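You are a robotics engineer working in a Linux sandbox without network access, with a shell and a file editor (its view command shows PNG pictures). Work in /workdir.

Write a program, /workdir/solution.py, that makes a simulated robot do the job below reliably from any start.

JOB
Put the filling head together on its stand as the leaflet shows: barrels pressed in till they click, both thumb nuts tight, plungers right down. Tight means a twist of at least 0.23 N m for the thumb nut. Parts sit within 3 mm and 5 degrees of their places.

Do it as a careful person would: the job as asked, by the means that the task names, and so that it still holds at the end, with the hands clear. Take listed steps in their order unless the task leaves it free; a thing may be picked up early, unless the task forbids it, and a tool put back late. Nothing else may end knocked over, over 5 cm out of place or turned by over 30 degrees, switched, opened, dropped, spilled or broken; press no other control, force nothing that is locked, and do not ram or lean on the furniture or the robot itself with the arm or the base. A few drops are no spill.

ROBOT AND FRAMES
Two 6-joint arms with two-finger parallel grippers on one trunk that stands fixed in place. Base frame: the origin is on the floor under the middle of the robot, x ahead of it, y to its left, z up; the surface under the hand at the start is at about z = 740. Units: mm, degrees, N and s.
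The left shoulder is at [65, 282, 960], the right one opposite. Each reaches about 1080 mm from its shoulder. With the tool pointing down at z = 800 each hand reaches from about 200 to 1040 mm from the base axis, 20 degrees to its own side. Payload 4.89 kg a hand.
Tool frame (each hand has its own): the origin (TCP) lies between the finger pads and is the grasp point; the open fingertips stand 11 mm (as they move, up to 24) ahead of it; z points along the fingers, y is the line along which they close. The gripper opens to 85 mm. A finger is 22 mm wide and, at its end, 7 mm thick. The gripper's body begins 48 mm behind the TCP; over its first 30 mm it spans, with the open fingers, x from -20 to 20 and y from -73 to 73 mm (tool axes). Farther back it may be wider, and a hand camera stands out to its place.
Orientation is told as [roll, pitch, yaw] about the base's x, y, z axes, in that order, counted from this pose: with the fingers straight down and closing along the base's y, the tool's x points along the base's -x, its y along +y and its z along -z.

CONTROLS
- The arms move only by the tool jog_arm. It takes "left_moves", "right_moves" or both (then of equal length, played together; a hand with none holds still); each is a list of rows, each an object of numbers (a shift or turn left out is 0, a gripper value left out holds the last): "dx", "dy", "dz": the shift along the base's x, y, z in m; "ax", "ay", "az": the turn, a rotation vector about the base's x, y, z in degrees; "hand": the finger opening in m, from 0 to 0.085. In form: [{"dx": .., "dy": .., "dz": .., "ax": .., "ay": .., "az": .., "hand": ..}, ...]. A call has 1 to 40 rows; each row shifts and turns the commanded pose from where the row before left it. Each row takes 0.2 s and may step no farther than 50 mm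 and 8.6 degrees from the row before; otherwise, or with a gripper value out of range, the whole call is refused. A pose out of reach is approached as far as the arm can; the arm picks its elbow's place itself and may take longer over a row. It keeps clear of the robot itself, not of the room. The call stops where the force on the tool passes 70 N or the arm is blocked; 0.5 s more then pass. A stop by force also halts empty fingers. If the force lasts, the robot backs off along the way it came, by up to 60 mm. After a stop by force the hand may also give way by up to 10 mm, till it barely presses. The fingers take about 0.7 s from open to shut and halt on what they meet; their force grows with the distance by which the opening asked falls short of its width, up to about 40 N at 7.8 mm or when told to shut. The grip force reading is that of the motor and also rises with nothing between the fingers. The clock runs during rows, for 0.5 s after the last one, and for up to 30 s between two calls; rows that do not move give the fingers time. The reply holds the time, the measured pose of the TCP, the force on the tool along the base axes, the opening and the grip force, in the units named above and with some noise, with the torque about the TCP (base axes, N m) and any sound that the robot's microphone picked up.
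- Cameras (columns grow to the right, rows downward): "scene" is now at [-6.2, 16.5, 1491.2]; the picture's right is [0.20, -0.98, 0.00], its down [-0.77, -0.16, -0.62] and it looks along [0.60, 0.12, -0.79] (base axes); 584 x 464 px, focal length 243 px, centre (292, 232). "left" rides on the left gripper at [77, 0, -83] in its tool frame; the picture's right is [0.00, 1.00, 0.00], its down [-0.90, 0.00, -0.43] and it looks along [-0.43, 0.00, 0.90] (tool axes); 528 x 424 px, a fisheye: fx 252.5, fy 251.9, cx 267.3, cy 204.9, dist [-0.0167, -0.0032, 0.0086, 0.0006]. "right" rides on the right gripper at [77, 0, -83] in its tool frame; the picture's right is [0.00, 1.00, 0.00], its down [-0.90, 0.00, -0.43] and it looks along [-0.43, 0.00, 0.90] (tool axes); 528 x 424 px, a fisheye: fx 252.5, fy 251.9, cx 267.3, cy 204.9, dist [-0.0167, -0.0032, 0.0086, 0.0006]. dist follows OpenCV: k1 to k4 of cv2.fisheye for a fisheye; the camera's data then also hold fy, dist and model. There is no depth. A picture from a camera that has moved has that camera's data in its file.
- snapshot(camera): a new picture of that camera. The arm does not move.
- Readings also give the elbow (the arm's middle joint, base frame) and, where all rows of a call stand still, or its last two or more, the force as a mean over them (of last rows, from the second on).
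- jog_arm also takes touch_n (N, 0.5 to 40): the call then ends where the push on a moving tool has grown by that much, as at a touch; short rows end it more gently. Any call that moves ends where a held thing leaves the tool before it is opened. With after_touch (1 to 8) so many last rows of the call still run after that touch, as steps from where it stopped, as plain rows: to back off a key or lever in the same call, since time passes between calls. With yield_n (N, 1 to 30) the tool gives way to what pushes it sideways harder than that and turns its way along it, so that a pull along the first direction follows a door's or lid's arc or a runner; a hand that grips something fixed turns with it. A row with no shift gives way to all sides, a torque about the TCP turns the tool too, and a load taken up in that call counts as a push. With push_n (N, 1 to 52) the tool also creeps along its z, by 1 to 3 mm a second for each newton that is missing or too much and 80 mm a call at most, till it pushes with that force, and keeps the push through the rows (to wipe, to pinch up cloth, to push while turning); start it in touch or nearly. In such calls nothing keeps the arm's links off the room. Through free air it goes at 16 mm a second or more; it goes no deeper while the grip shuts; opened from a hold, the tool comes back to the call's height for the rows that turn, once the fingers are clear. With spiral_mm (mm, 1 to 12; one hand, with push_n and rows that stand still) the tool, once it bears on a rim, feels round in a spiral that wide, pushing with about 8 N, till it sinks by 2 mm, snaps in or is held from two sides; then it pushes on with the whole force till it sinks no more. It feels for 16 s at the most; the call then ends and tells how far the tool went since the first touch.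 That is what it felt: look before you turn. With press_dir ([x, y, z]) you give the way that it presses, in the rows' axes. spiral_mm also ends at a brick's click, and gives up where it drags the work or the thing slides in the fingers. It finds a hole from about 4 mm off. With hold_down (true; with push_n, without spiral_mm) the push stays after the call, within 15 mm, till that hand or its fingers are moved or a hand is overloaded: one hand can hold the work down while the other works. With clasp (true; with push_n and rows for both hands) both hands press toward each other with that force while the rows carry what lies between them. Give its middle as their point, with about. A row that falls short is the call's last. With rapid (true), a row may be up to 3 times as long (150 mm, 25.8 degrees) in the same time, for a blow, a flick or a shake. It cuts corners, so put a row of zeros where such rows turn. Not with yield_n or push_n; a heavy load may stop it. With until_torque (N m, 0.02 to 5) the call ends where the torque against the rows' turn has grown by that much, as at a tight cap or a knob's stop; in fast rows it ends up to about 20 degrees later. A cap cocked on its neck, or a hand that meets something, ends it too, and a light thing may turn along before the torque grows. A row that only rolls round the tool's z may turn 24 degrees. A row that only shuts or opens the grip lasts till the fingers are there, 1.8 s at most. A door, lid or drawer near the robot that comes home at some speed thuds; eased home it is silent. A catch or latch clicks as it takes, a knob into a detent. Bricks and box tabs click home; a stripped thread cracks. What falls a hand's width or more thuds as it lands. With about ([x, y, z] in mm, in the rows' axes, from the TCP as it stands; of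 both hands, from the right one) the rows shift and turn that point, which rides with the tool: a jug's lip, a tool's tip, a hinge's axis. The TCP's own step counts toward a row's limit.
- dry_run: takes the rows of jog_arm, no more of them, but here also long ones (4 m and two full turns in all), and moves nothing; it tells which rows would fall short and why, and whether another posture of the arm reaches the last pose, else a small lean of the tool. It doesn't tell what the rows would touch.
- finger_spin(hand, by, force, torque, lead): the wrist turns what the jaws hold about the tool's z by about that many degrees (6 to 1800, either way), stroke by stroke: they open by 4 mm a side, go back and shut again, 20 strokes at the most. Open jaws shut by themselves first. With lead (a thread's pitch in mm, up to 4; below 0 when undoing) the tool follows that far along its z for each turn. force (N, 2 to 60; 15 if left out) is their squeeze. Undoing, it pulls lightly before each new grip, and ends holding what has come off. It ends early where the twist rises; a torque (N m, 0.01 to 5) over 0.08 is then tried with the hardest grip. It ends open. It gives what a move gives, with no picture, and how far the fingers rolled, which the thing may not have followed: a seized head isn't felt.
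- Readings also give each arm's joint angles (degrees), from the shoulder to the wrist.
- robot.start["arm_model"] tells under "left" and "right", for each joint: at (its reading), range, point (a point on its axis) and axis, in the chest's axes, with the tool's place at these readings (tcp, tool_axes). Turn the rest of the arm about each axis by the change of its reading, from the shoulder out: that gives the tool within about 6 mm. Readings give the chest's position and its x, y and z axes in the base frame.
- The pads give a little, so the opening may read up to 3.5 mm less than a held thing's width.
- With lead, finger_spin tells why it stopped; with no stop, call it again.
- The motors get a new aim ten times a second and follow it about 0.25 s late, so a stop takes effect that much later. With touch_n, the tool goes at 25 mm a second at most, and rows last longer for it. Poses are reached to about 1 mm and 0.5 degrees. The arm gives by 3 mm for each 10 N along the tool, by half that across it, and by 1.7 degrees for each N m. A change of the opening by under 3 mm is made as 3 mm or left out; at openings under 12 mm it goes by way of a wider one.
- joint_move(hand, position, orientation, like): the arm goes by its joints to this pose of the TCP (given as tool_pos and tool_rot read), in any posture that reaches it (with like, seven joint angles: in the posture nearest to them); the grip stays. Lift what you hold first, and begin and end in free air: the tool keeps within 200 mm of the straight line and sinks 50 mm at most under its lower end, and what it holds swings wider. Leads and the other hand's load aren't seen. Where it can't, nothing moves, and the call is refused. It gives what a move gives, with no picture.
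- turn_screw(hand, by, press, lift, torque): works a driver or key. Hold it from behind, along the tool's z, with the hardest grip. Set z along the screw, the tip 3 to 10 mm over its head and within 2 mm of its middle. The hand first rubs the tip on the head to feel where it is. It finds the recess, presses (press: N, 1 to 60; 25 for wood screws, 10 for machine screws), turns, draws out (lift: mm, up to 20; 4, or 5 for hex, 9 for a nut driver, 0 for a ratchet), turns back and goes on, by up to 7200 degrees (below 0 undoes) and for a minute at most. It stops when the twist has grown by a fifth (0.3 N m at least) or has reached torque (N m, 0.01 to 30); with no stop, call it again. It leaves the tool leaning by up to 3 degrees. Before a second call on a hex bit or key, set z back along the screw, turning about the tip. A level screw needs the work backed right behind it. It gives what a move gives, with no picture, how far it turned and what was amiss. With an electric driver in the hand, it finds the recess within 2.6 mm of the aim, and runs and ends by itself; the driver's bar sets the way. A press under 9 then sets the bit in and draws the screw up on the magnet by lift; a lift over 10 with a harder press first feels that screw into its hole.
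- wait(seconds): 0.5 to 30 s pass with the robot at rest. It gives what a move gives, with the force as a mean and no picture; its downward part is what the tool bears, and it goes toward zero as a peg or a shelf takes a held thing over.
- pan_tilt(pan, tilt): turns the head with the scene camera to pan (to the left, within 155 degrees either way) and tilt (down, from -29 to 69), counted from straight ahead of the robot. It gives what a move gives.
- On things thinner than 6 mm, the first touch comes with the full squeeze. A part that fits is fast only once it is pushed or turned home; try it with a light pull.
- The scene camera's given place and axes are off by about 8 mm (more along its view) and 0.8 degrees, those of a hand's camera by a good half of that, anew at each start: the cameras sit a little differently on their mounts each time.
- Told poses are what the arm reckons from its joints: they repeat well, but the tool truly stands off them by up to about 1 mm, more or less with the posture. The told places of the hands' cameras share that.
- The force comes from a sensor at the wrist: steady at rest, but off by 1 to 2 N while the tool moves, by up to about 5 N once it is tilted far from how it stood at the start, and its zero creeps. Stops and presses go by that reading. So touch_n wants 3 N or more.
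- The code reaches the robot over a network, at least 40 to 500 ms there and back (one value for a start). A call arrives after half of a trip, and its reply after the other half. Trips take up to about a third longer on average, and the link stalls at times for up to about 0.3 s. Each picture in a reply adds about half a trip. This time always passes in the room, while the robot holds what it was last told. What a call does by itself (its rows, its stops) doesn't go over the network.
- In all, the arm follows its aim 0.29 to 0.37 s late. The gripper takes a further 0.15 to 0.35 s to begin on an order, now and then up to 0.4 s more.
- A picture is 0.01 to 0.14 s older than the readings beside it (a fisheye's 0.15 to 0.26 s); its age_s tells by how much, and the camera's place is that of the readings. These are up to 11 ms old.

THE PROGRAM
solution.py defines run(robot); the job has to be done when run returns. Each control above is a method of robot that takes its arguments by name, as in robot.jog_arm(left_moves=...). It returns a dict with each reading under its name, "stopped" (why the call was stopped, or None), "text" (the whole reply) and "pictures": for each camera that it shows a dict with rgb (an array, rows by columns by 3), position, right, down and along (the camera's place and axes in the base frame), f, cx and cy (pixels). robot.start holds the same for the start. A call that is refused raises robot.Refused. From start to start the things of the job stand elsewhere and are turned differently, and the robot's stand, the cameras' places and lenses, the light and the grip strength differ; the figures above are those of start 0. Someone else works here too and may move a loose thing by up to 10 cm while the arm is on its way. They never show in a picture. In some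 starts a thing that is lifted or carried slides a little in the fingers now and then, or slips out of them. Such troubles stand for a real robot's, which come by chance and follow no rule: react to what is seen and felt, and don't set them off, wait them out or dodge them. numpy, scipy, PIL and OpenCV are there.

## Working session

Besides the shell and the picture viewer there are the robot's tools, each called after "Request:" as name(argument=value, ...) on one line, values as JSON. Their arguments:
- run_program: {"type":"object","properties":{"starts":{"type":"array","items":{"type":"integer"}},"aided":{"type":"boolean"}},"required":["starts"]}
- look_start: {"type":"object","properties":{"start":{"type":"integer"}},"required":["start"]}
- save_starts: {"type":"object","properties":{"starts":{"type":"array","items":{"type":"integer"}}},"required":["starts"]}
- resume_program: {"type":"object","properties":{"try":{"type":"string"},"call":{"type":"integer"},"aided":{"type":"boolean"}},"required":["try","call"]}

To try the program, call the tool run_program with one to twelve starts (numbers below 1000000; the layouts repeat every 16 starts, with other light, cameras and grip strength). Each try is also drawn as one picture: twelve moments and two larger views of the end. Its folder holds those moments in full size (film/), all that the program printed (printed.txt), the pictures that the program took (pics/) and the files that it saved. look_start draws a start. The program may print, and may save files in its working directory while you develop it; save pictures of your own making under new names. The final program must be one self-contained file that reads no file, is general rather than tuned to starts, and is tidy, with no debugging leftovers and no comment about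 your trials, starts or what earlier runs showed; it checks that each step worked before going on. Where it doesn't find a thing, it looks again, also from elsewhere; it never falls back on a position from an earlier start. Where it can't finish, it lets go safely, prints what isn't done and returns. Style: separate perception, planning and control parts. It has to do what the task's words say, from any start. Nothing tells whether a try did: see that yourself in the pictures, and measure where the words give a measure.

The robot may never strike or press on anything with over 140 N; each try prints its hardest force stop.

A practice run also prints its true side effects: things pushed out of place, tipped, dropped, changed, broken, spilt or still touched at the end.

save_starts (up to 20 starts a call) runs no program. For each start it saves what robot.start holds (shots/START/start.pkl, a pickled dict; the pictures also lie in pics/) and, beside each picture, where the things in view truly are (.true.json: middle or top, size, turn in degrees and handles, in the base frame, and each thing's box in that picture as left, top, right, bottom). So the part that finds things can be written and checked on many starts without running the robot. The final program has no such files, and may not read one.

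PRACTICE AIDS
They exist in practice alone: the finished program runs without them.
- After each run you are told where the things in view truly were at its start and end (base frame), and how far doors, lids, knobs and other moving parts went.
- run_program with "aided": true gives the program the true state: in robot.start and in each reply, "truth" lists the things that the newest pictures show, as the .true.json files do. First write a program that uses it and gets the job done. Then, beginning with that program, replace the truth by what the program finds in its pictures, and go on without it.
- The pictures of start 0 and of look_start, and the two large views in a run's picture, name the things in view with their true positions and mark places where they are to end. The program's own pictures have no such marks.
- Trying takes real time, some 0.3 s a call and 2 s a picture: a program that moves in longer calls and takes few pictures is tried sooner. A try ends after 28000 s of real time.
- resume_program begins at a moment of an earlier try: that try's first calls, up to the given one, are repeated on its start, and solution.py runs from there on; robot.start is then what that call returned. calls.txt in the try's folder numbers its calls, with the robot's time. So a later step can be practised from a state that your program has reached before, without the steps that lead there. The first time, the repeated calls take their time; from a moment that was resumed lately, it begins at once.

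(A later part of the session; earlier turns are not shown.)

```bash
cd /workdir && cat dev/exp_base.py && cat dev/fitgeo.py && cat dev/mont.py dev/pk.py
```

```text
import pickle
def tp(p,rpy): return Pose(p,Rotation.from_euler('xyz',rpy,degrees=True).as_matrix()@TOOL_DOWN)
def split(R):
    sw=swing(-Z,R[:,2]); return rotvec(sw), angle_about(Y,(sw.T@R)[:,1],Z)
class H:
    last=None
    def __init__(s,robot,h):
        s.r=robot;s.h=h; H.last=H.last or robot.start; s.m=ArmModel(MODEL[h],[0,0,960])
    @property
    def pose(s): return tp(H.last[s.h+'_tool_pos'],H.last[s.h+'_tool_rot'])
    def log(s,tag,rep):
        H.last=rep; h=s.h
        extra=[l for l in rep['text'].split('\n') if not l.startswith(('left','right','chest','head','clock'))]
        print(tag,'t',rep['clock'],rep[h+'_tool_pos'],rep[h+'_tool_rot'],'F',rep[h+'_ft_force'],'T',rep[h+'_torque'],'w',rep[h+'_width'],rep[h+'_finger_force'],'|',rep['stopped'],extra or '')
        return rep
    def jog(s,rows,tag='jog',**kw): return s.log(tag,s.r.jog_arm(**{s.h+'_moves':rows},**kw))
    def path(s,a,b,step,ang):
        t0,r0=split(a.R);t1,r1=split(b.R)
        for k in (0,1,-1):
            dr=wrap(r1-r0)+360*k
            n=int(max(1,np.ceil(np.linalg.norm(b.p-a.p)/step),np.ceil((np.linalg.norm(t1-t0)+abs(dr))/ang)))
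            P=[Pose(a.p+(b.p-a.p)*u,turn(t0+(t1-t0)*u)@turn([0,0,r0+dr*u])@TOOL_DOWN) for u in np.arange(n+1)/n]
            q=[s.m.posture(p) for p in P]
            if all(q) and np.abs(np.diff([x[0] for x in q],axis=0)).max()<40: return P
        raise RuntimeError('no path')
    def go(s,*goals,step=45,ang=8,hand=None,still=0,tag='go',**kw):
        a=s.pose; rows=[]
        for b in goals:
            P=s.path(a,b,step,ang); a=b
            for u,v in zip(P,P[1:]):
                rows.append(dict(zip(('dx','dy','dz','ax','ay','az'),map(float,np.r_[(v.p-u.p)/1000,rotvec(v.R@u.R.T)]))))
        if hand is not None: rows[0]['hand']=hand/1000
        rows+=[{}]*still
        for i in range(0,len(rows),40):
            rep=s.jog(rows[i:i+40],tag,**kw)
            if rep['stopped']: break
        print('      err',np.round(s.pose.p-b.p,1),np.round(rotvec(s.pose.R@b.R.T),1))
        return rep
    def grip(s,w): return s.jog([{'hand':w/1000}],'grip')
    def snap(s,name):
        rep=s.r.snapshot(camera=s.h); p=rep['pictures'][s.h]; print('snap',name)
        pickle.dump(dict(pic=p,rep={k:v for k,v in H.last.items() if k!='pictures'},truth=rep.get('truth')),open(name+'.pkl','wb'))
        if 'truth' in rep: s.truth(rep)
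        return rep
    def truth(s,rep,near=130):
        T=rep['truth']; T=T['things'] if isinstance(T,dict) else T
        for t in T:
            if np.linalg.norm(np.array(t['centre'])-s.pose.p)<near: print('      ',t['name'],t['centre'],t['yaw'],t['tilt'],t['foot_top_z'])
def tilted(point,d,alpha,depth,cam_top=True):
    z=d*np.sin(np.radians(alpha))-Z*np.cos(np.radians(alpha)); y=np.cross(Z,d)
    R=axes_from(z,y)
    if (R[:,0]@d>0)==cam_top: R=axes_from(z,-y)
    return Pose(np.array(point)-depth*z,R)
def placing(grasp,point,d,goal,az):
    """tool pose that puts `point` at goal with d pointing down, tool pointing along azimuth az"""
    R=swing(d,-Z)@grasp.R; R=turn([0,0,angle_about(R[:,2],heading(az),Z)])@R
    return Pose(np.array(goal)-R@grasp.to_local(point),R)
MODEL={'left': {'at': [-2.19, -11.44, 0.0, 100.4, 88.98, 89.98, -2.2], 'range': [[-170.0, 170.0], [-95.0, 112.0], [0.0, 0.0], [2.0, 164.0], [-66.0, 273.0], [-170.0, 170.0], [-175.0, 175.0]], 'point': [[60.0, 420.0, 0.0], [65.3, 282.1, 0.0], [65.3, 282.1, 0.0], [-24.0, 409.8, 416.6], [367.7, 424.8, 423.7], [372.5, 297.9, 423.7], [472.5, 301.6, 323.7]], 'axis': [[0.0, 0.0, -1.0], [-0.0382, 0.9993, 0.0], [0.0, 0.0, 0.0], [-0.0382, 0.9993, 0.0], [0.0382, -0.9993, 0.0], [0.9993, 0.0382, 0.0004], [-0.0004, 0.0003, 1.0]], 'slides': [False, False, False, False, False, False, False], 'tcp': [472.6, 301.6, 181.7], 'tool_axes': [[-1.0, 0.0002, -0.0004], [0.0002, 1.0, -0.0003], [0.0004, -0.0003, -1.0]]}, 'right': {'at': [19.12, 10.08, 0.0, 84.54, 94.67, 90.02, 19.1], 'range': [[-170.0, 170.0], [-95.0, 112.0], [0.0, 0.0], [2.0, 164.0], [-66.0, 273.0], [-170.0, 170.0], [-175.0, 175.0]], 'point': [[60.0, -420.0, 0.0], [14.8, -289.6, 0.0], [14.8, -289.6, 0.0], [128.0, -389.0, 418.4], [497.2, -261.1, 386.8], [455.6, -141.1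, 386.8], [550.2, -108.3, 286.9]], 'axis': [[0.0, 0.0, 1.0], [-0.3275, 0.9449, 0.0], [0.0, 0.0, 0.0], [-0.3275, 0.9449, 0.0], [0.3275, -0.9449, 0.0], [-0.9449, -0.3275, -0.0008], [0.0009, -0.0001, -1.0]], 'slides': [False, False, False, False, False, False, False], 'tcp': [550.3, -108.4, 144.9], 'tool_axes': [[-1.0, -0.0002, -0.0009], [-0.0002, 1.0, -0.0001], [0.0009, -0.0001, -1.0]]}}
import sys; sys.path.insert(0,'dev')
from tri import *
from scipy.ndimage import map_coordinates
G=dict(x0=623,y0=64.3,yaw=0,zt=740,
 bx=44,by=111,bz=12, shx=20,shz=74,shz0=64, px=11,pyi=83,pyo=103,pz=141, sy=93.5,sr=4,sz=166,pitch=42,hr=7,
 plx=-119.5,ply=0,plhx=18,plhy=108,plz=24,plz0=16,plr=13,plsr=5,plsy=94,
 rsx=22,rsy=95,rsz=4,
 nx=-80,ny=215,nhx=14,nhy=64,nz=47,nbx=17,nby=78,nbz=4,npitch=44,nr=7,
 gx=10,gy=215,gbx=17,gby=78,gbz=4,gz=20,gr=7,
 qx=11,qy=-215,qhx=13,qhy=64,qz=24,qbx=17,qby=78,qbz=4,qr=7,kr=11,kz=120,kz0=108,
 trx=22,try_=58,trz=16)
keys=list(G)
def model(g):
    B=[];C=[];H=[]
    def box(cx,cy,hx,hy,z0,z1): B.append((np.array([cx-hx,cy-hy,z0]),np.array([cx+hx,cy+hy,z1])))
    box(0,0,g['bx'],g['by'],0,g['bz']); box(0,0,g['shx'],g['pyi'],g['shz0'],g['shz'])
    for s in(-1,1):
        box(0,s*(g['pyi']+g['pyo'])/2,g['px'],(g['pyo']-g['pyi'])/2,g['bz'],g['pz'])
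        C.append((0,s*g['sy'],g['sr'],g['pz'],g['sz']))
        H.append((g['plx'],g['ply']+s*g['plsy'],g['plsr'],g['plz']))
    box(0,0,g['trx'],g['try_'],g['bz'],g['trz'])
    box(g['plx'],g['ply'],g['plhx'],g['plhy'],g['plz0'],g['plz']); box(g['plx'],g['ply'],g['rsx'],g['rsy'],0,g['rsz'])
    box(g['nx'],g['ny'],g['nhx'],g['nhy'],g['nbz'],g['nz']); box(g['nx'],g['ny'],g['nbx'],g['nby'],0,g['nbz'])
    box(g['gx'],g['gy'],g['gbx'],g['gby'],0,g['gbz'])
    box(g['qx'],g['qy'],g['qhx'],g['qhy'],g['qbz'],g['qz']); box(g['qx'],g['qy'],g['qbx'],g['qby'],0,g['qbz'])
    for k in(-1,0,1):
        H.append((0,k*g['pitch'],g['hr'],g['shz'])); H.append((g['plx'],g['ply']+k*g['pitch'],g['plr'],g['plz']))
        H.append((g['nx'],g['ny']+k*g['npitch'],g['nr'],g['nz'])); H.append((g['qx'],g['qy']+k*g['npitch'],g['qr'],g['qz']))
        C.append((g['gx'],g['gy']+k*g['npitch'],g['gr'],g['gbz'],g['gz'])); C.append((g['qx'],g['qy']+k*g['npitch'],g['kr'],g['kz0'],g['kz']))
    return B,C,H
B0=model(G)[0]
def samples(g,eye):
    B,C,H=model(g); P=[];T=[]
    for (lo,hi),(l0,h0) in zip(B,B0):
        for a in range(3):
            n=int((h0[a]-l0[a])/5)
            if n<1: continue
            b,c=(a+1)%3,(a+2)%3
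            for u in(lo,hi):
                for w in(lo,hi):
                    p=np.zeros((n,3));p[:,a]=lo[a]+(hi[a]-lo[a])*(np.arange(n)+.5)/n;p[:,b]=u[b];p[:,c]=w[c]
                    P.append(p);T.append(np.tile(np.eye(3)[a],(n,1)))
    a=np.arange(16)*np.pi/8
    def circ(x,y,r,z): P.append(np.c_[x+r*np.cos(a),y+r*np.sin(a),0*a+z]);T.append(np.c_[-np.sin(a),np.cos(a),0*a])
    for x,y,r,z in H: circ(x,y,r,z)
    for x,y,r,z0,z1 in C:
        circ(x,y,r,z1); circ(x,y,r,z0)
        d=eye[:2]-[x,y]; ph=np.arctan2(d[1],d[0]); be=np.arccos(min(1,r/np.hypot(*d)))
        for s in(-1,1):
            z=z0+(z1-z0)*np.array([.2,.5,.8]);P.append(np.c_[0*z+x+r*np.cos(ph+s*be),0*z+y+r*np.sin(ph+s*be),z]);T.append(np.tile([0,0,1.],(3,1)))
    return np.vstack(P),np.vstack(T)
def visible(g,P,eye):
    B,C,H=model(g); ok=np.ones(len(P),bool); d=eye-P
    for lo,hi in B:
        t0=(lo+.15-P)/d;t1=(hi-.15-P)/d; a=np.minimum(t0,t1).max(1);b=np.maximum(t0,t1).min(1); ok&=~((a<b)&(b>0)&(a<1))
    for x,y,r,z0,z1 in C:
        o=P[:,:2]-[x,y];A=(d[:,:2]**2).sum(1);Bq=(o*d[:,:2]).sum(1);Cq=(o**2).sum(1)-(r-.2)**2;dis=Bq**2-A*Cq;sq=np.sqrt(np.maximum(dis,0))
        t0=(z0+.1-P[:,2])/d[:,2];t1=(z1-.1-P[:,2])/d[:,2]
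        a=np.maximum((-Bq-sq)/A,np.minimum(t0,t1));b=np.minimum((-Bq+sq)/A,np.maximum(t0,t1)); ok&=~((dis>0)&(a<b)&(b>0))
    return ok
MODE=sys.argv[1] if len(sys.argv)>1 else 'cam'
for v in V.values():
    if MODE=='tool':
        v['c']=v['P']+v['R']@[77,0,-85 if v['h']=='left' else -83]; v['Rc']=v['R']@np.array([[0,1,0],[-.9028,0,-.43],[-.43,0,.9028]]).T
    v['f']=cv2.GaussianBlur(v['im'].astype(np.float32),(0,0),.7)
    dark=(cv2.GaussianBlur(v['im'],(0,0),1).max(2)<60); 
hm={}
for h in('left','right'):
    m=np.max([v['im'].max(2) for v in V.values() if v['h']==h],0); m=np.percentile([v['im'].max(2) for v in V.values() if v['h']==h],60,axis=0)
    hm[h]=cv2.dilate((m<110).astype(np.uint8),np.ones((15,15)))>0
def unpack(x):
    g=dict(zip(keys,x[:len(keys)])); e=x[len(keys):]
    return g,{'left':e[:6],'right':e[6:12]},{'left':np.array(K)+e[12:16],'right':np.array(K)+e[16:20]},{'left':np.zeros(3),'right':e[20:23]}
def tocam(x,v):
    g,m,k,o=unpack(x); c,R=cam(v,m[v['h']]); Rs=Rot.from_euler('z',g['yaw'],degrees=True).as_matrix()
    return g,Rs.T@(c+o[v['h']]-[g['x0'],g['y0'],g['zt']]),Rs.T@R,k[v['h']]
def measure(x,v,Lw):
    g,eye,R,k=tocam(x,v); P,T=samples(g,eye); ok=visible(g,P,eye)
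    Xc=(P-eye)@R; uv=proj(Xc,k); t=proj((P+.5*T-eye)@R,k)-uv; tl=np.linalg.norm(t,axis=1); t/=tl[:,None]+1e-9; n=np.c_[-t[:,1],t[:,0]]
    ok&=(Xc[:,2]>20)&(uv[:,0]>6)&(uv[:,0]<521)&(uv[:,1]>6)&(uv[:,1]<417)&(tl>.1)
    idx=np.where(ok)[0]; idx=idx[~hm[v['h']][uv[idx,1].astype(int),uv[idx,0].astype(int)]]
    s=np.arange(-Lw-.5,Lw+.6,.25); q=uv[idx,None]+s[None,:,None]*n[idx,None]
    pr=np.stack([map_coordinates(v['f'][...,c],[q[...,1],q[...,0]],order=3,mode='nearest') for c in range(3)],-1)
    gr=np.linalg.norm(pr[:,2:]-pr[:,:-2],axis=2)*2; s=s[1:-1]
    pk=(gr[:,1:-1]>gr[:,2:])&(gr[:,1:-1]>=gr[:,:-2]); sc=gr[:,1:-1]*pk*np.exp(-.5*(s[1:-1]/Lw)**2); j=sc.argmax(1)+1; ii=np.arange(len(idx))
    a,b,c=gr[ii,j-1],gr[ii,j],gr[ii,j+1]; off=s[j]+.25*.5*(a-c)/(a-2*b+c-1e-9); good=sc.max(1)>12
    return idx[good],(uv[idx]+off[:,None]*n[idx])[good],n[idx][good],uv[idx]
x=np.r_[[G[k] for k in keys],-1.17,-2.37,2.37,-.54,0,-.16,4.34,4.04,-11,-.11,.44,-.06,np.zeros(11)].astype(float); xp=x.copy()
sig=np.r_[np.full(len(keys),3.),[10,10,10,2,2,2]*2,np.full(8,float(sys.argv[2]) if len(sys.argv)>2 else 1e-3),1,1,1]
for kk in('plhx','plhy','plz','plz0','kz','kr'): sig[keys.index(kk)]=.05
for Lw in(4,3,2,2,1.5):
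    M={n:measure(x,v,Lw) for n,v in V.items()}
    def rs(x,per=False):
        r=[]
        for n,v in V.items():
            g,eye,R,k=tocam(x,v); P,_=samples(g,eye); idx,q,nn,_=M[n]; r.append(((proj((P[idx]-eye)@R,k)-q)*nn).sum(1))
        return r if per else np.concatenate(r)
    r=rs(x); J=np.stack([(rs(x+1e-3*np.eye(len(x))[i])-r)/1e-3 for i in range(len(x))],1); dx=np.zeros(len(x))
    for it in range(15):
        e=r+J@dx; w=1/(1+(e/(.25*Lw))**2); A=J.T@(J*w[:,None])+np.diag(1/sig**2); dx=np.linalg.solve(A,-J.T@(w*r)-(x-xp)/sig**2)
    x+=dx; print(Lw,len(r),np.median(abs(rs(x))))
g,m,k,o=unpack(x); print({a:round(float(b),1) for a,b in g.items()}); print(np.round(x[len(keys):],2))
print({n:round(float(np.median(abs(r))),2) for n,r in zip(V,rs(x,True)) if len(r)})
for n,v in V.items():
    im=cv2.resize(v['im'],None,fx=3,fy=3,interpolation=cv2.INTER_CUBIC)
    for p in measure(x,v,2)[3]: cv2.circle(im,(int(p[0]*3+1.5),int(p[1]*3+1.5)),1,(0,0,255),-1)
    cv2.imwrite(f'tmp/ov{n}.png',im)
pickle.dump(x,open(f'tmp/geo_{MODE}.pkl','wb'))
import cv2,numpy as np,sys,glob,os
# usage: mont.py out cols scale crop(x0,y0,x1,y1|-) files...
out,cols,sc,crop=sys.argv[1],int(sys.argv[2]),float(sys.argv[3]),sys.argv[4]
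ims=[]
for f in sys.argv[5:]:
    im=cv2.imread(f)
    if crop!='-':
        x0,y0,x1,y1=map(int,crop.split(',')); im=im[y0:y1,x0:x1]
    im=cv2.resize(im,None,fx=sc,fy=sc,interpolation=cv2.INTER_CUBIC)
    cv2.putText(im,os.path.basename(f)[:-4],(5,20),0,0.7,(0,255,255),2)
    ims.append(im)
h=max(i.shape[0] for i in ims); w=max(i.shape[1] for i in ims)
ims=[cv2.copyMakeBorder(i,0,h-i.shape[0],0,w-i.shape[1],0) for i in ims]
while len(ims)%cols: ims.append(np.zeros_like(ims[0]))
cv2.imwrite(out,np.vstack([np.hstack(ims[i:i+cols]) for i in range(0,len(ims),cols)]))
import sys,pickle,cv2,os,subprocess
run,cols,sc,crop=sys.argv[1:5]; fs=[]
os.makedirs('/tmp/pk',exist_ok=True)
for n in sys.argv[5:]:
    d=pickle.load(open(f'{run}/{n}.pkl','rb')); f=f'/tmp/pk/{n}.png'; cv2.imwrite(f,d['pic']['rgb'][:,:,::-1]); fs.append(f)
subprocess.run(['python3','dev/mont.py','tmp/a.png',cols,sc,crop]+fs)
```

```bash
cd /workdir && head -c 14000 tmp/truths.txt; ls shots/0 shots/0/pics; cat shots/0/pics/*scene.true.json | head -c 5000
```

```text
--- 0
   battery cell [629.0, -392.0, 778.0] [18.0, 18.0, 65.0] -90.0 0 [746.0, 811.0] 
   battery cell [629.0, -348.0, 778.0] [18.0, 18.0, 65.0] -90.0 0 [746.0, 811.0] 
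   cell cover [539.0, -370.0, 748.0] [51.0, 32.0, 16.0] -90.0 0 [740.0, 756.0] 
   dosing barrel [578.0, 367.0, 751.0] [22.0, 22.0, 80.0] -150.0 90 [740.0, 762.0] 
   dosing barrel [614.0, 298.0, 755.0] [22.0, 22.0, 80.0] 164.0 84 [739.0, 770.0] 
   dosing barrel [662.0, 213.0, 754.0] [22.0, 22.0, 80.0] 7.0 95 [740.0, 768.0] 
   dosing plunger [634.0, -194.0, 803.0] [22.0, 22.0, 114.0] -90.0 0 [746.0, 860.0] 
   dosing plunger [634.0, -150.0, 803.0] [22.0, 22.0, 114.0] -90.0 0 [746.0, 860.0] 
   dosing plunger [634.0, -106.0, 803.0] [22.0, 22.0, 114.0] -90.0 0 [746.0, 860.0] 
   filling nozzle [426.0, 327.0, 754.0] [28.0, 28.0, 54.0] 89.0 89 [739.0, 768.0] 
   filling nozzle [477.0, 228.0, 754.0] [28.0, 28.0, 54.0] -102.0 89 [739.0, 768.0] 
   filling nozzle [715.0, 349.0, 754.0] [28.0, 28.0, 54.0] -73.0 89 [739.0, 768.0] 
   guide plate [504.0, 65.0, 760.0] [216.0, 36.0, 8.0] -90.0 0 [756.0, 764.0] 
   leaflet [878.0, 26.0, 873.0] [420.0, 193.0, 265.0] -92.0 0 [740.0, 1005.0] 
   thumb nut [418.0, 40.0, 748.0] [28.0, 28.0, 17.0] 92.0 0 [740.0, 757.0] 
   thumb nut [546.0, -166.0, 748.0] [28.0, 28.0, 17.0] -134.0 0 [740.0, 757.0] 
--- 1
   battery cell [629.0, -442.0, 778.0] [18.0, 18.0, 65.0] -90.0 0 [746.0, 811.0] 
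   battery cell [629.0, -398.0, 778.0] [18.0, 18.0, 65.0] -90.0 0 [746.0, 811.0] 
   cell cover [539.0, -420.0, 748.0] [51.0, 32.0, 16.0] -90.0 0 [740.0, 756.0] 
   dosing barrel [680.0, 279.0, 752.0] [22.0, 22.0, 80.0] -31.0 88 [737.0, 767.0] 
   dosing barrel [689.0, 212.0, 751.0] [22.0, 22.0, 80.0] 42.0 90 [740.0, 762.0] 
   dosing barrel [717.0, 99.0, 751.0] [22.0, 22.0, 80.0] 82.0 90 [740.0, 762.0] 
   dosing plunger [634.0, -244.0, 803.0] [22.0, 22.0, 114.0] -90.0 0 [746.0, 860.0] 
   dosing plunger [634.0, -200.0, 803.0] [22.0, 22.0, 114.0] -90.0 0 [746.0, 860.0] 
   dosing plunger [634.0, -156.0, 803.0] [22.0, 22.0, 114.0] -90.0 0 [746.0, 860.0] 
   filling nozzle [432.0, 219.0, 754.0] [28.0, 28.0, 54.0] 89.0 89 [739.0, 768.0] 
   filling nozzle [622.0, 177.0, 751.0] [28.0, 28.0, 54.0] 40.0 78 [729.0, 773.0] 
   filling nozzle [717.0, 156.0, 754.0] [28.0, 28.0, 54.0] -160.0 89 [739.0, 768.0] 
   guide plate [504.0, 15.0, 760.0] [216.0, 36.0, 8.0] -90.0 0 [756.0, 764.0] 
   leaflet [877.0, -16.0, 873.0] [420.0, 193.0, 265.0] -91.0 0 [740.0, 1005.0] 
   thumb nut [425.0, -168.0, 748.0] [28.0, 28.0, 17.0] 41.0 0 [740.0, 757.0] 
   thumb nut [546.0, -165.0, 748.0] [28.0, 28.0, 17.0] -55.0 0 [740.0, 757.0] 
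--- 2
   battery cell [729.0, -442.0, 778.0] [18.0, 18.0, 65.0] -90.0 0 [746.0, 811.0] 
   battery cell [729.0, -398.0, 778.0] [18.0, 18.0, 65.0] -90.0 0 [746.0, 811.0] 
   cell cover [639.0, -420.0, 748.0] [51.0, 32.0, 16.0] -90.0 0 [740.0, 756.0] 
   dosing barrel [691.0, 195.0, 751.0] [22.0, 22.0, 80.0] -11.0 90 [740.0, 762.0] 
   dosing barrel [730.0, 314.0, 754.0] [22.0, 22.0, 80.0] 130.0 95 [740.0, 769.0] 
   dosing barrel [878.0, 270.0, 751.0] [22.0, 22.0, 80.0] -29.0 90 [740.0, 762.0] 
   dosing plunger [734.0, -244.0, 803.0] [22.0, 22.0, 114.0] -90.0 0 [746.0, 860.0] 
   dosing plunger [734.0, -200.0, 803.0] [22.0, 22.0, 114.0] -90.0 0 [746.0, 860.0] 
   dosing plunger [734.0, -156.0, 803.0] [22.0, 22.0, 114.0] -90.0 0 [746.0, 860.0] 
   filling nozzle [465.0, -66.0, 754.0] [28.0, 28.0, 54.0] 31.0 89 [739.0, 768.0] 
   filling nozzle [534.0, 107.0, 754.0] [28.0, 28.0, 54.0] 71.0 89 [739.0, 768.0] 
   filling nozzle [651.0, 106.0, 754.0] [28.0, 28.0, 54.0] 101.0 89 [739.0, 768.0] 
   guide plate [604.0, 15.0, 760.0] [216.0, 36.0, 8.0] -90.0 0 [756.0, 764.0] 
   thumb nut [515.0, -316.0, 748.0] [28.0, 28.0, 17.0] -122.0 0 [740.0, 757.0] 
   thumb nut [654.0, -213.0, 748.0] [28.0, 28.0, 17.0] 122.0 0 [740.0, 757.0] 
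--- 3
   battery cell [629.0, -442.0, 778.0] [18.0, 18.0, 65.0] -90.0 0 [746.0, 811.0] 
   battery cell [629.0, -398.0, 778.0] [18.0, 18.0, 65.0] -90.0 0 [746.0, 811.0] 
   cell cover [539.0, -420.0, 748.0] [51.0, 32.0, 16.0] -90.0 0 [740.0, 756.0] 
   dosing barrel [675.0, 164.0, 753.0] [22.0, 22.0, 80.0] -63.0 94 [737.0, 769.0] 
   dosing barrel [730.0, 134.0, 751.0] [22.0, 22.0, 80.0] -3.0 90 [740.0, 762.0] 
   dosing barrel [777.0, 271.0, 751.0] [22.0, 22.0, 80.0] 119.0 90 [740.0, 762.0] 
   dosing plunger [634.0, -244.0, 803.0] [22.0, 22.0, 114.0] -90.0 0 [746.0, 860.0] 
   dosing plunger [634.0, -200.0, 803.0] [22.0, 22.0, 114.0] -90.0 0 [746.0, 860.0] 
   dosing plunger [634.0, -156.0, 803.0] [22.0, 22.0, 114.0] -90.0 0 [746.0, 860.0] 
   filling nozzle [413.0, 159.0, 754.0] [28.0, 28.0, 54.0] -99.0 89 [739.0, 768.0] 
   filling nozzle [534.0, -19.0, 750.0] [28.0, 28.0, 54.0] -136.0 72 [723.0, 777.0] 
   filling nozzle [578.0, 280.0, 750.0] [28.0, 28.0, 54.0] 157.0 72 [723.0, 777.0] 
   guide plate [504.0, 15.0, 760.0] [216.0, 36.0, 8.0] -90.0 0 [756.0, 764.0] 
   leaflet [868.0, -5.0, 873.0] [420.0, 193.0, 265.0] -87.0 0 [740.0, 1005.0] 
   thumb nut [499.0, -343.0, 748.0] [28.0, 28.0, 17.0] -131.0 0 [740.0, 757.0] 
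   thumb nut [589.0, -193.0, 748.0] [28.0, 28.0, 17.0] 6.0 0 [740.0, 757.0] 
--- 4
   battery cell [679.0, -448.0, 778.0] [18.0, 18.0, 65.0] -90.0 0 [746.0, 811.0] 
   dosing barrel [684.0, 180.0, 784.0] [22.0, 22.0, 80.0] -90.0 0 [744.0, 824.0] 
   dosing barrel [777.0, 126.0, 751.0] [22.0, 22.0, 80.0] 78.0 90 [740.0, 762.0] 
   dosing barrel [851.0, 177.0, 751.0] [22.0, 22.0, 80.0] -45.0 90 [740.0, 762.0] 
   dosing plunger [684.0, -294.0, 803.0] [22.0, 22.0, 114.0] -90.0 0 [746.0, 860.0] 
   dosing plunger [684.0, -250.0, 803.0] [22.0, 22.0, 114.0] -90.0 0 [746.0, 860.0] 
   dosing plunger [684.0, -206.0, 803.0] [22.0, 22.0, 114.0] -90.0 0 [746.0, 860.0] 
   filling nozzle [417.0, 246.0, 754.0] [28.0, 28.0, 54.0] -8.0 89 [739.0, 768.0] 
   filling nozzle [769.0, -161.0, 754.0] [28.0, 28.0, 54.0] 68.0 89 [739.0, 768.0] 
   filling nozzle [787.0, 73.0, 754.0] [28.0, 28.0, 54.0] 85.0 89 [739.0, 768.0] 
   guide plate [554.0, -35.0, 760.0] [216.0, 36.0, 8.0] -90.0 0 [756.0, 764.0] 
   thumb nut [611.0, -245.0, 748.0] [28.0, 28.0, 17.0] -116.0 0 [740.0, 757.0] 
   thumb nut [611.0, -131.0, 748.0] [28.0, 28.0, 17.0] 168.0 0 [740.0, 757.0] 
--- 5
   battery cell [679.0, -492.0, 778.0] [18.0, 18.0, 65.0] -90.0 0 [746.0, 811.0] 
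   battery cell [679.0, -448.0, 778.0] [18.0, 18.0, 65.0] -90.0 0 [746.0, 811.0] 
   cell cover [589.0, -470.0, 748.0] [51.0, 32.0, 16.0] -90.0 0 [740.0, 756.0] 
   dosing barrel [650.0, 157.0, 751.0] [22.0, 22.0, 80.0] -2.0 90 [740.0, 762.0] 
   dosing barrel [753.0, 106.0, 751.0] [22.0, 22.0, 80.0] 51.0 90 [736.0, 766.0] 
   dosing barrel [894.0, 224.0, 751.0] [22.0, 22.0, 80.0] -50.0 90 [740.0, 762.0] 
   dosing plunger [684.0, -294.0, 803.0] [22.0, 22.0, 114.0] -90.0 0 [746.0, 860.0] 
   dosing plunger [684.0, -250.0, 803.0] [22.0, 22.0, 114.0] -90.0 0 [746.0, 860.0] 
   dosing plunger [684.0, -206.0, 803.0] [22.0, 22.0, 114.0] -90.0 0 [746.0, 860.0] 
   filling nozzle [449.0, 174.0, 754.0] [28.0, 28.0, 54.0] -171.0 89 [739.0, 768.0] 
   filling nozzle [746.0, 194.0, 754.0] [28.0, 28.0, 54.0] 68.0 89 [734.0, 774.0] 
   filling nozzle [768.0, 134.0, 750.0] [28.0, 28.0, 54.0] 57.0 72 [723.0, 777.0] 
   guide plate [554.0, -35.0, 760.0] [216.0, 36.0, 8.0] -90.0 0 [756.0, 764.0] 
   thumb nut [426.0, -197.0, 748.0] [28.0, 28.0, 17.0] 175.0 0 [740.0, 757.0] 
   thumb nut [570.0, -187.0, 748.0] [28.0, 28.0, 17.0] 164.0 0 [740.0, 757.0] 
--- 6
   battery cell [629.0, -392.0, 778.0] [18.0, 18.0, 65.0] -90.0 0 [746.0, 811.0] 
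   battery cell [629.0, -348.0, 778.0] [18.0, 18.0, 65.0] -90.0 0 [746.0, 811.0] 
   cell cover [539.0, -370.0, 748.0] [51.0, 32.0, 16.0] -90.0 0 [740.0, 756.0] 
   dosing barrel [676.0, 339.0, 751.0] [22.0, 22.0, 80.0] 4.0 90 [738.0, 764.0] 
   dosing barrel [689.0, 240.0, 751.0] [22.0, 22.0, 80.0] -2.0 90 [739.0, 763.0] 
   dosing barrel [720.0, 205.0, 751.0] [22.0, 22.0, 80.0] -17.0 90 [736.0, 766.0] 
   dosing plunger [634.0, -194.0, 803.0] [22.0, 22.0, 114.0] -90.0 0 [746.0, 860.0] 
   dosing plunger [634.0, -150.0, 803.0] [22.0, 22.0, 114.0] -90.0 0 [746.0, 860.0] 
   dosing plunger [634.0, -106.0, 803.0] [22.0, 22.0, 114.0] -90.0 0 [746.0, 860.0] 
   filling nozzle [460.0, 264.0, 754.0] [28.0, 28.0, 54.0] 71.0 89 [739.0, 768.0] 
   filling nozzle [638.0, 389.0, 750.0] [28.0, 28.0, 54.0] 109.0 72 [725.0, 774.0] 
   filling nozzle [795.0, 256.0, 754.0] [28.0, 28.0, 54.0] 119.0 89 [739.0, 768.0] 
   guide plate [504.0, 65.0, 760.0] [216.0, 36.0, 8.0] -90.0 0 [756.0, 764.0] 
   leaflet [859.0, -17.0, 873.0] [420.0, 193.0, 265.0] -90.0 0 [740.0, 1005.0] 
   thumb nut [466.0, -176.0, 748.0] [28.0, 28.0, 17.0] 23.0 0 [740.0, 757.0] 
   thumb nut [499.0, -96.0, 748.0] [28.0, 28.0, 17.0] 40.0 0 [740.0, 757.0] 
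--- 7
   battery cell [679.0, -448.0, 778.0] [18.0, 18.0, 65.0] -90.0 0 [746.0, 811.0] 
   dosing barrel [684.0, 136.0, 784.0] [22.0, 22.0, 80.0] -90.0 0 [744.0, 824.0] 
   dosing barrel [749.0, 265.0, 751.0] [22.0, 22.0, 80.0] -139.0 90 [740.0, 762.0] 
   dosing barrel [768.0, 178.0, 751.0] [22.0, 22.0, 80.0] 23.0 90 [740.0, 762.0] 
   dosing plunger [684.0, -294.0, 803.0] [22.0, 22.0, 114.0] -90.0 0 [746.0, 860.0] 
   dosing plunger [684.0, -250.0, 803.0] [22.0, 22.0, 114.0] -90.0 0 [746.0, 860.0] 
   dosing plunger [684.0, -206.0, 803.0] [22.0, 22.0, 114.0] -90.0 0 [746.0, 860.0] 
   filling nozzle [480.0, 147.0, 754.0] [28.0, 28.0, 54.0] -107.0 89 [739.0, 768.0] 
   filling nozzle [548.0, 207.0, 754.0] [28.0, 28.0, 54.0] 16.0 89 [739.0, 768.0] 
   filling nozzle [773.0, 105.0, 754.0] [28.0, 28.0, 54.0] -28.0 89 [739.0, 768.0] 
   guide plate [554.0, -35.0, 760.0] [216.0, 36.0, 8.0] -90.0 0 [756.0, 764.0] 
   thumb nut [547.0, -335.0, 748.0] [28.0, 28.0, 17.0] 21.0 0 [740.0, 757.0] 
   thumb nut [571.0, -190.0, 748.0] [28.0, 28.0, 17.0] 100.0 0 [740.0, 757.0] 
--- 8
   battery cell [629.0, -492.0, 778.0] [18.0, 18.0, 65.0] -90.0 0 [746.0, 811.0] 
   battery cell [629.0, -448.0, 778.0] [18.0, 18.0, 65.0] -90.0 0 [746.0, 811.0] 
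   cell cover [539.0, -470.0, 748.0] [51.0, 32.0, 16.0] -90.0 0 [740.0, 756.0] 
   dosing barrel [572.0, 168.0, 751.0] [22.0, 22.0, 80.0] 3.0 90 [737.0, 764.0] 
   dosing barrel [715.0, 154.0, 751.0] [22.0, 22.0, 80.0] 146.0 90 [736.0, 766.0] 
   dosing barrel [806.0, 261.0, 751.0] [22.0, 22.0, 80.0] 20.0 90 [740.0, 762.0] 
   dosing plunger [634.0, -294.0, 803.0] [22.0, 22.0, 114.0] -90.0 0 [746.0, 860.0] 
   dosing plunger [634.0, -250.0, 803.0] [22.0, 22.0, 114.0] -90.0 0 [746.0, 860.0] 
   dosing plunger [634.0, -206.0, 803.0] [22.0, 22.0, 114.0] -90.0 0 [746.0, 860.0] 
   filling nozzle [371.0, 131.0, 754.0] [28.0, 28.0, 54.0] 176.0 89 [739.0, 768.0] 
   filling nozzle [427.0, -25.0, 754.0] [28.0, 28.0, 54.0] -127.0 89 [739.0, 768.0] 
   filling nozzle [524.0, 305.0, 754.0] [28.0, 28.0, 54.0] -143.0 89 [739.0, 768.0] 
   guide plate [504.0, -35.0, 760.0] [216.0, 36.0, 8.0] -90.0 0 [756.0, 764.0] 
   leaflet [849.0, -62.0, 873.0] [420.0, 193.0, 265.0] -83.0 0 [740.0, 1005.0] 
   thumb nut [435.0, -173.0, 748.0] [28.0, 28.0, 17.0] -145.0 0 [740.0, 757.0] 
   thumb nut [515.0, -240.0, 748.0] [28.0, 28.0, 17.0] -134.0 0 [740.0, 757.0] 
--- 9
   battery cell [679.0, -542.0, 778.0] [18.0, 18.0, 65.0] -90.0 0 [746.0, 811.0] 
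   battery cell [679.0, -498.0, 778.0] [18.0, 18.0, 65.0] -90.0 0 [746.0, 811.0] 
   cell cover [589.0, -520.0, 748.0] [51.0, 32.0, 16.0] -90.0 0 [740.0, 756.0] 
   dosing barrel [661.0, 63.0, 755.0] [22.0, 22.0, 80.0] 159.0 95 [740.0, 769.0] 
   dosing barrel [678.0, 201.0, 755.0] [22.0, 22.0, 80.0] -53.0 90 [741.0, 768.0] 
   dosing barrel [869.0, 175.0, 751.0] [22.0, 22.0, 80.0] -142.0 90 [740.0, 762.0] 
   dosing plunger [684.0, -344.0, 803.0] [22.0, 22.0, 114.0] -90.0 0 [746.0, 860.0] 
   dosing plunger [684.0, -300.0, 803.0] [22.0, 22.0, 114.0] -90.0 0 [746.0, 860.0] 
   dosing plunger [684.0, -256.0, 803.0] [22.0, 22.0, 114.0] -90.0 0 [746.0, 860.0] 
   filling nozzle [480.0, -62.0, 754.0] [28.0, 28.0, 54.0] 104.0 89 [739.0, 768.0] 
   filling nozzle [546.0, 124.0, 754.0] [28.0, 28.0, 54.0] -130.0 89 [736.0, 771.0] 
   filling nozzle [888.0, 83.0, 754.0] [28.0, 28.0, 54.0] -58.0 89 [739.0, 768.0] 
   guide plate [554.0, -85.0, 760.0] [216.0, 36.0, 8.0] -90.0 0 [756.0, 764.0] 
   leaflet [854.0, -214.0, 873.0] [420.0, 193.0, 265.0] -97.0 0 [740.0, 1005.0] 
   thumb nut [483.0, -126.0, 748.0] [28.0, 28.0, 17.0] -171.0 0 [740.0, 757.0] 
   thumb nut [605.0, -354.0, 748.0] [28.0, 28.0, 17.0] 18.0 0 [740.0, 757.0] 
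--- 10
   dosing barrel [802.0, 163.0, 751.0] [22.0, 22.0, 80.0] 156.0 90 [740.0, 762.0] 
   dosing barrel [829.0, 244.0, 751.0] [22.0, 22.0, 80.0] -69.0 90 [740.0, 762.0] 
   dosing barrel [842.0, 331.0, 751.0] [22.0, 22.0, 80.0] -69.0 90 [740.0, 762.0] 
   dosing plunger [734.0, -244.0, 803.0] [22.0, 22.0, 114.0] -90.0 0 [746.0, 860.0] 
   dosing plunger [734.0, -200.0, 803.0] [22.0, 22.0, 114.0] -90.0 0 [746.0, 860.0] 
   dosing plunger [734.0, -156.0, 803.0] [22.0, 22.0, 114.0] -90.0 0 [746.0, 860.0] 
   filling nozzle [526.0, 153.0, 754.0] [28.0, 28.0, 54.0] 156.0 89 [739.0, 768.0] 
   filling nozzle [596.0, 365.0, 754.0] [28.0, 28.0, 54.0] 95.0 89 [739.0, 768.0] 
   filling nozzle [674.0, 9.0, 754.0] [28.0, 28.0, 54.0] 51.0 89 [739.0, 768.0] 
   guide plate [604.0, 15.0, 760.0] [216.0, 36.0, 8.0] -90.0 0 [756.0, 764.0] 
   thumb nut [545.0, -207.0, 748.0] [28.0, 28.0, 17.0] -134.0 0 [740.0, 757.0] 
   thumb nut [797.0, -145.0, 748.0] [28.0, 28.0, 17.0] 108.0 0 [740.0, 757.0] 
--- 11
   battery cell [679.0, -492.0, 778.0] [18.0, 18.0, 65.0] -90.0 0 [746.0, 811.0] 
   battery cell [679.0, -448.0, 778.0] [18.0, 18.0, 65.0] -90.0 0 [746.0, 811.0] 
   cell cover [589.0, -470.0, 748.0] [51.0, 32.0, 16.0] -90.0 0 [740.0, 756.0] 
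   dosing barrel [632.0, 317.0, 751.0] [22.0, 22.0, 80.0] -31.0 90 [740.0, 762.0] 
   dosing barrel [730.0, 94.0, 753.0] [22.0, 22.0, 80.0] 54.0 93 [737.0, 769.0] 
   dosing barrel [768.0shots/0:
pics
start.pkl

shots/0/pics:
000_left.json
000_left.png
000_left.true.json
000_right.json
000_right.png
000_right.true.json
000_scene.json
000_scene.png
000_scene.true.json
{"time_s": 0.0, "things": [{"name": "filling nozzle", "centre": [426.0, 327.0, 754.0], "size": [28.0, 28.0, 54.0], "yaw": 89.0, "tilt": 89, "foot_top_z": [739.0, 768.0], "box": [225, 250, 240, 259]}, {"name": "dosing plunger", "centre": [634.0, -106.0, 803.0], "size": [22.0, 22.0, 114.0], "yaw": -90.0, "tilt": 0, "foot_top_z": [746.0, 860.0], "box": [354, 208, 365, 229]}, {"name": "filling nozzle", "centre": [477.0, 228.0, 754.0], "size": [28.0, 28.0, 54.0], "yaw": -102.0, "tilt": 89, "foot_top_z": [739.0, 768.0], "box": [254, 241, 269, 250]}, {"name": "dosing plunger", "centre": [634.0, -150.0, 803.0], "size": [22.0, 22.0, 114.0], "yaw": -90.0, "tilt": 0, "foot_top_z": [746.0, 860.0], "box": [366, 210, 378, 231]}, {"name": "filling nozzle", "centre": [715.0, 349.0, 754.0], "size": [28.0, 28.0, 54.0], "yaw": -73.0, "tilt": 89, "foot_top_z": [739.0, 768.0], "box": [244, 195, 254, 202]}, {"name": "dosing plunger", "centre": [634.0, -194.0, 803.0], "size": [22.0, 22.0, 114.0], "yaw": -90.0, "tilt": 0, "foot_top_z": [746.0, 860.0], "box": [377, 212, 390, 232]}, {"name": "guide plate", "centre": [504.0, 65.0, 760.0], "size": [216.0, 36.0, 8.0], "yaw": -90.0, "tilt": 0, "foot_top_z": [756.0, 764.0], "box": [277, 238, 337, 257]}, {"name": "dosing barrel", "centre": [578.0, 367.0, 751.0], "size": [22.0, 22.0, 80.0], "yaw": -150.0, "tilt": 90, "foot_top_z": [740.0, 762.0], "box": [225, 217, 246, 226]}, {"name": "dosing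 barrel", "centre": [614.0, 298.0, 755.0], "size": [22.0, 22.0, 80.0], "yaw": 164.0, "tilt": 84, "foot_top_z": [739.0, 770.0], "box": [252, 208, 258, 223]}, {"name": "dosing barrel", "centre": [662.0, 213.0, 754.0], "size": [22.0, 22.0, 80.0], "yaw": 7.0, "tilt": 95, "foot_top_z": [740.0, 768.0], "box": [274, 203, 281, 220]}, {"name": "thumb nut", "centre": [418.0, 40.0, 748.0], "size": [28.0, 28.0, 17.0], "yaw": 92.0, "tilt": 0, "foot_top_z": [740.0, 757.0], "box": [306, 266, 314, 275]}, {"name": "thumb nut", "centre": [546.0, -166.0, 748.0], "size": [28.0, 28.0, 17.0], "yaw": -134.0, "tilt": 0, "foot_top_z": [740.0, 757.0], "box": [367, 246, 375, 254]}, {"name": "battery cell", "centre": [629.0, -348.0, 778.0], "size": [18.0, 18.0, 65.0], "yaw": -90.0, "tilt": 0, "foot_top_z": [746.0, 811.0], "box": [419, 229, 430, 241]}, {"name": "battery cell", "centre": [629.0, -392.0, 778.0], "size": [18.0, 18.0, 65.0], "yaw": -90.0, "tilt": 0, "foot_top_z": [746.0, 811.0], "box": [431, 231, 443, 243]}, {"name": "cell cover", "centre": [539.0, -370.0, 748.0], "size": [51.0, 32.0, 16.0], "yaw": -90.0, "tilt": 0, "foot_top_z": [740.0, 756.0], "box": [421, 256, 438, 268]}, {"name": "leaflet", "centre": [878.0, 26.0, 873.0], "size": [420.0, 193.0, 265.0], "yaw": -92.0, "tilt": 0, "foot_top_z": [740.0, 1005.0], "box": [279, 119, 389, 208]}]}
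```

```bash
cd /workdir && tail -c +13900 tmp/truths.txt | grep -v -e battery -e plunger -e "cell cover"; python3 dev/mont.py tmp/a.png 3 1 - start0/pics/000_scene.png start0/pics/000_left.png start0/pics/000_right.png; cat solution.py | tail -40; ls runs runs/003_start0 runs/003_start0/pics
```

```text
dosing barrel [730.0, 94.0, 753.0] [22.0, 22.0, 80.0] 54.0 93 [737.0, 769.0] 
   dosing barrel [768.0, 212.0, 751.0] [22.0, 22.0, 80.0] -31.0 90 [740.0, 762.0] 
   filling nozzle [473.0, 183.0, 754.0] [28.0, 28.0, 54.0] 76.0 89 [739.0, 768.0] 
   filling nozzle [630.0, -183.0, 750.0] [28.0, 28.0, 54.0] -146.0 72 [726.0, 773.0] 
   filling nozzle [786.0, 300.0, 754.0] [28.0, 28.0, 54.0] 89.0 89 [739.0, 768.0] 
   guide plate [554.0, -35.0, 760.0] [216.0, 36.0, 8.0] -90.0 0 [756.0, 764.0] 
   leaflet [897.0, -76.0, 873.0] [420.0, 193.0, 265.0] -87.0 0 [740.0, 1005.0] 
   thumb nut [513.0, -335.0, 748.0] [28.0, 28.0, 17.0] 11.0 0 [740.0, 757.0] 
   thumb nut [624.0, -224.0, 748.0] [28.0, 28.0, 17.0] 163.0 0 [740.0, 757.0] 
--- 12
   dosing barrel [592.0, 406.0, 751.0] [22.0, 22.0, 80.0] 61.0 90 [740.0, 762.0] 
   dosing barrel [658.0, 195.0, 751.0] [22.0, 22.0, 80.0] 81.0 90 [740.0, 763.0] 
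   dosing barrel [776.0, 283.0, 751.0] [22.0, 22.0, 80.0] -54.0 90 [740.0, 762.0] 
   filling nozzle [558.0, 251.0, 754.0] [28.0, 28.0, 54.0] -75.0 89 [739.0, 768.0] 
   filling nozzle [720.0, 404.0, 754.0] [28.0, 28.0, 54.0] -8.0 89 [739.0, 768.0] 
   filling nozzle [762.0, 184.0, 754.0] [28.0, 28.0, 54.0] 161.0 89 [739.0, 768.0] 
   guide plate [554.0, 65.0, 760.0] [216.0, 36.0, 8.0] -90.0 0 [756.0, 764.0] 
   thumb nut [450.0, -6.0, 748.0] [28.0, 28.0, 17.0] -4.0 0 [740.0, 757.0] 
   thumb nut [582.0, -221.0, 748.0] [28.0, 28.0, 17.0] -56.0 0 [740.0, 757.0] 
--- 13
   dosing barrel [741.0, 67.0, 755.0] [22.0, 22.0, 80.0] 109.0 90 [744.0, 766.0] 
   dosing barrel [794.0, 244.0, 751.0] [22.0, 22.0, 80.0] -121.0 90 [736.0, 766.0] 
   dosing barrel [806.0, 138.0, 751.0] [22.0, 22.0, 80.0] -117.0 90 [740.0, 762.0] 
   filling nozzle [495.0, 135.0, 754.0] [28.0, 28.0, 54.0] -51.0 89 [739.0, 768.0] 
   filling nozzle [760.0, 294.0, 754.0] [28.0, 28.0, 54.0] 133.0 90 [736.0, 772.0] 
   filling nozzle [823.0, -124.0, 754.0] [28.0, 28.0, 54.0] 166.0 89 [739.0, 768.0] 
   guide plate [604.0, -85.0, 760.0] [216.0, 36.0, 8.0] -90.0 0 [756.0, 764.0] 
   thumb nut [557.0, -245.0, 748.0] [28.0, 28.0, 17.0] 44.0 0 [740.0, 757.0] 
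   thumb nut [612.0, -285.0, 748.0] [28.0, 28.0, 17.0] -127.0 0 [740.0, 757.0] 
--- 14
   dosing barrel [639.0, 259.0, 751.0] [22.0, 22.0, 80.0] 135.0 90 [740.0, 762.0] 
   dosing barrel [691.0, 84.0, 751.0] [22.0, 22.0, 80.0] -22.0 90 [740.0, 762.0] 
   dosing barrel [818.0, 93.0, 751.0] [22.0, 22.0, 80.0] 159.0 90 [740.0, 762.0] 
   filling nozzle [439.0, 49.0, 754.0] [28.0, 28.0, 54.0] 129.0 89 [739.0, 768.0] 
   filling nozzle [774.0, 284.0, 754.0] [28.0, 28.0, 54.0] -33.0 89 [739.0, 768.0] 
   filling nozzle [828.0, 11.0, 754.0] [28.0, 28.0, 54.0] -152.0 89 [739.0, 768.0] 
   guide plate [604.0, -85.0, 760.0] [216.0, 36.0, 8.0] -90.0 0 [756.0, 764.0] 
   thumb nut [656.0, -284.0, 748.0] [28.0, 28.0, 17.0] 109.0 0 [740.0, 757.0] 
   thumb nut [667.0, -371.0, 748.0] [28.0, 28.0, 17.0] 6.0 0 [740.0, 757.0] 
   vaporiser body [669.0, -690.0, 778.0] [84.0, 32.0, 76.0] -90.0 0 [740.0, 816.0] 
--- 15
   dosing barrel [700.0, 181.0, 751.0] [22.0, 22.0, 80.0] 129.0 90 [740.0, 762.0] 
   dosing barrel [714.0, 253.0, 751.0] [22.0, 22.0, 80.0] -170.0 90 [740.0, 762.0] 
   dosing barrel [776.0, 324.0, 751.0] [22.0, 22.0, 80.0] 82.0 90 [740.0, 762.0] 
   filling nozzle [436.0, 135.0, 754.0] [28.0, 28.0, 54.0] -62.0 89 [739.0, 768.0] 
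   filling nozzle [709.0, -6.0, 754.0] [28.0, 28.0, 54.0] -69.0 89 [739.0, 768.0] 
   filling nozzle [728.0, 99.0, 754.0] [28.0, 28.0, 54.0] -44.0 89 [739.0, 768.0] 
   guide plate [504.0, 15.0, 760.0] [216.0, 36.0, 8.0] -90.0 0 [756.0, 764.0] 
   thumb nut [486.0, -141.0, 748.0] [28.0, 28.0, 17.0] -32.0 0 [740.0, 757.0] 
   thumb nut [727.0, -251.0, 748.0] [28.0, 28.0, 17.0] 175.0 0 [740.0, 757.0] 
        raise RuntimeError('no path')
    def go(s,*goals,step=45,ang=8,hand=None,still=0,tag='go',**kw):
        a=s.pose; rows=[]
        for b in goals:
            P=s.path(a,b,step,ang); a=b
            for u,v in zip(P,P[1:]):
                rows.append(dict(zip(('dx','dy','dz','ax','ay','az'),map(float,np.r_[(v.p-u.p)/1000,rotvec(v.R@u.R.T)]))))
        if hand is not None: rows[0]['hand']=hand/1000
        rows+=[{}]*still
        for i in range(0,len(rows),40):
            rep=s.jog(rows[i:i+40],tag,**kw)
            if rep['stopped']: break
        print('      err',np.round(s.pose.p-b.p,1),np.round(rotvec(s.pose.R@b.R.T),1))
        return rep
    def grip(s,w): return s.jog([{'hand':w/1000}],'grip')
    def snap(s,name):
        rep=s.r.snapshot(camera=s.h); p=rep['pictures'][s.h]; print('snap',name)
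        pickle.dump(dict(pic=p,rep={k:v for k,v in H.last.items() if k!='pictures'},truth=rep.get('truth')),open(name+'.pkl','wb'))
        if 'truth' in rep: s.truth(rep)
        return rep
    def truth(s,rep,near=130):
        T=rep['truth']; T=T['things'] if isinstance(T,dict) else T
        for t in T:
            if np.linalg.norm(np.array(t['centre'])-s.pose.p)<near: print('      ',t['name'],t['centre'],t['yaw'],t['tilt'],t['foot_top_z'])
def tilted(point,d,alpha,depth,cam_top=True):
    z=d*np.sin(np.radians(alpha))-Z*np.cos(np.radians(alpha)); y=np.cross(Z,d)
    R=axes_from(z,y)
    if (R[:,0]@d>0)==cam_top: R=axes_from(z,-y)
    return Pose(np.array(point)-depth*z,R)
def placing(grasp,point,d,goal,az):
    """tool pose that puts `point` at goal with d pointing down, tool pointing along azimuth az"""
    R=swing(d,-Z)@grasp.R; R=turn([0,0,angle_about(R[:,2],heading(az),Z)])@R
    return Pose(np.array(goal)-R@grasp.to_local(point),R)
MODEL={'left': {'at': [-2.19, -11.44, 0.0, 100.4, 88.98, 89.98, -2.2], 'range': [[-170.0, 170.0], [-95.0, 112.0], [0.0, 0.0], [2.0, 164.0], [-66.0, 273.0], [-170.0, 170.0], [-175.0, 175.0]], 'point': [[60.0, 420.0, 0.0], [65.3, 282.1, 0.0], [65.3, 282.1, 0.0], [-24.0, 409.8, 416.6], [367.7, 424.8, 423.7], [372.5, 297.9, 423.7], [472.5, 301.6, 323.7]], 'axis': [[0.0, 0.0, -1.0], [-0.0382, 0.9993, 0.0], [0.0, 0.0, 0.0], [-0.0382, 0.9993, 0.0], [0.0382, -0.9993, 0.0], [0.9993, 0.0382, 0.0004], [-0.0004, 0.0003, 1.0]], 'slides': [False, False, False, False, False, False, False], 'tcp': [472.6, 301.6, 181.7], 'tool_axes': [[-1.0, 0.0002, -0.0004], [0.0002, 1.0, -0.0003], [0.0004, -0.0003, -1.0]]}, 'right': {'at': [19.12, 10.08, 0.0, 84.54, 94.67, 90.02, 19.1], 'range': [[-170.0, 170.0], [-95.0, 112.0], [0.0, 0.0], [2.0, 164.0], [-66.0, 273.0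], [-170.0, 170.0], [-175.0, 175.0]], 'point': [[60.0, -420.0, 0.0], [14.8, -289.6, 0.0], [14.8, -289.6, 0.0], [128.0, -389.0, 418.4], [497.2, -261.1, 386.8], [455.6, -141.1, 386.8], [550.2, -108.3, 286.9]], 'axis': [[0.0, 0.0, 1.0], [-0.3275, 0.9449, 0.0], [0.0, 0.0, 0.0], [-0.3275, 0.9449, 0.0], [0.3275, -0.9449, 0.0], [-0.9449, -0.3275, -0.0008], [0.0009, -0.0001, -1.0]], 'slides': [False, False, False, False, False, False, False], 'tcp': [550.3, -108.4, 144.9], 'tool_axes': [[-1.0, -0.0002, -0.0009], [-0.0002, 1.0, -0.0001], [0.0009, -0.0001, -1.0]]}}
O=np.array([624,65,740.])
def run(robot):
    L=H(robot,'left'); R=H(robot,'right')
    L.go(tp(O+[0,94,148+4+23.9],[0,0,0]),step=3,still=1)
    for tq in (0.15,0.23,0.3,0.4,0.4,0.5,0.6,0.8,1.0,1.5):
        rep=L.log('spin %.2f'%tq,robot.finger_spin(hand='left',by=80,lead=1.25,torque=tq)); L.snap(f't_spin4')
runs:
002_start0
003_start0
004_start0
005_start0
006_start0
007_start0
008_start0

runs/003_start0:
calls.txt
film
film.png
pics
printed.txt
solution.py

runs/003_start0/pics:
000_left.json
000_left.png
000_right.json
000_right.png
000_scene.json
000_scene.png
004_left.json
004_left.png
006_left.json
006_left.png
009_left.json
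009_left.png
013_left.json
013_left.png
015_left.json
015_left.png
018_left.json
018_left.png
022_left.json
022_left.png
024_left.json
024_left.png
027_left.json
027_left.png
030_left.json
030_left.png
033_left.json
033_left.png
036_left.json
036_left.png
038_left.json
038_left.png
042_left.json
042_left.png
045_left.json
045_left.png
048_left.json
048_left.png
050_left.json
050_left.png
057_right.json
057_right.png
059_right.json
059_right.png
062_right.json
062_right.png
065_right.json
065_right.png
068_right.json
068_right.png
071_right.json
071_right.png
```

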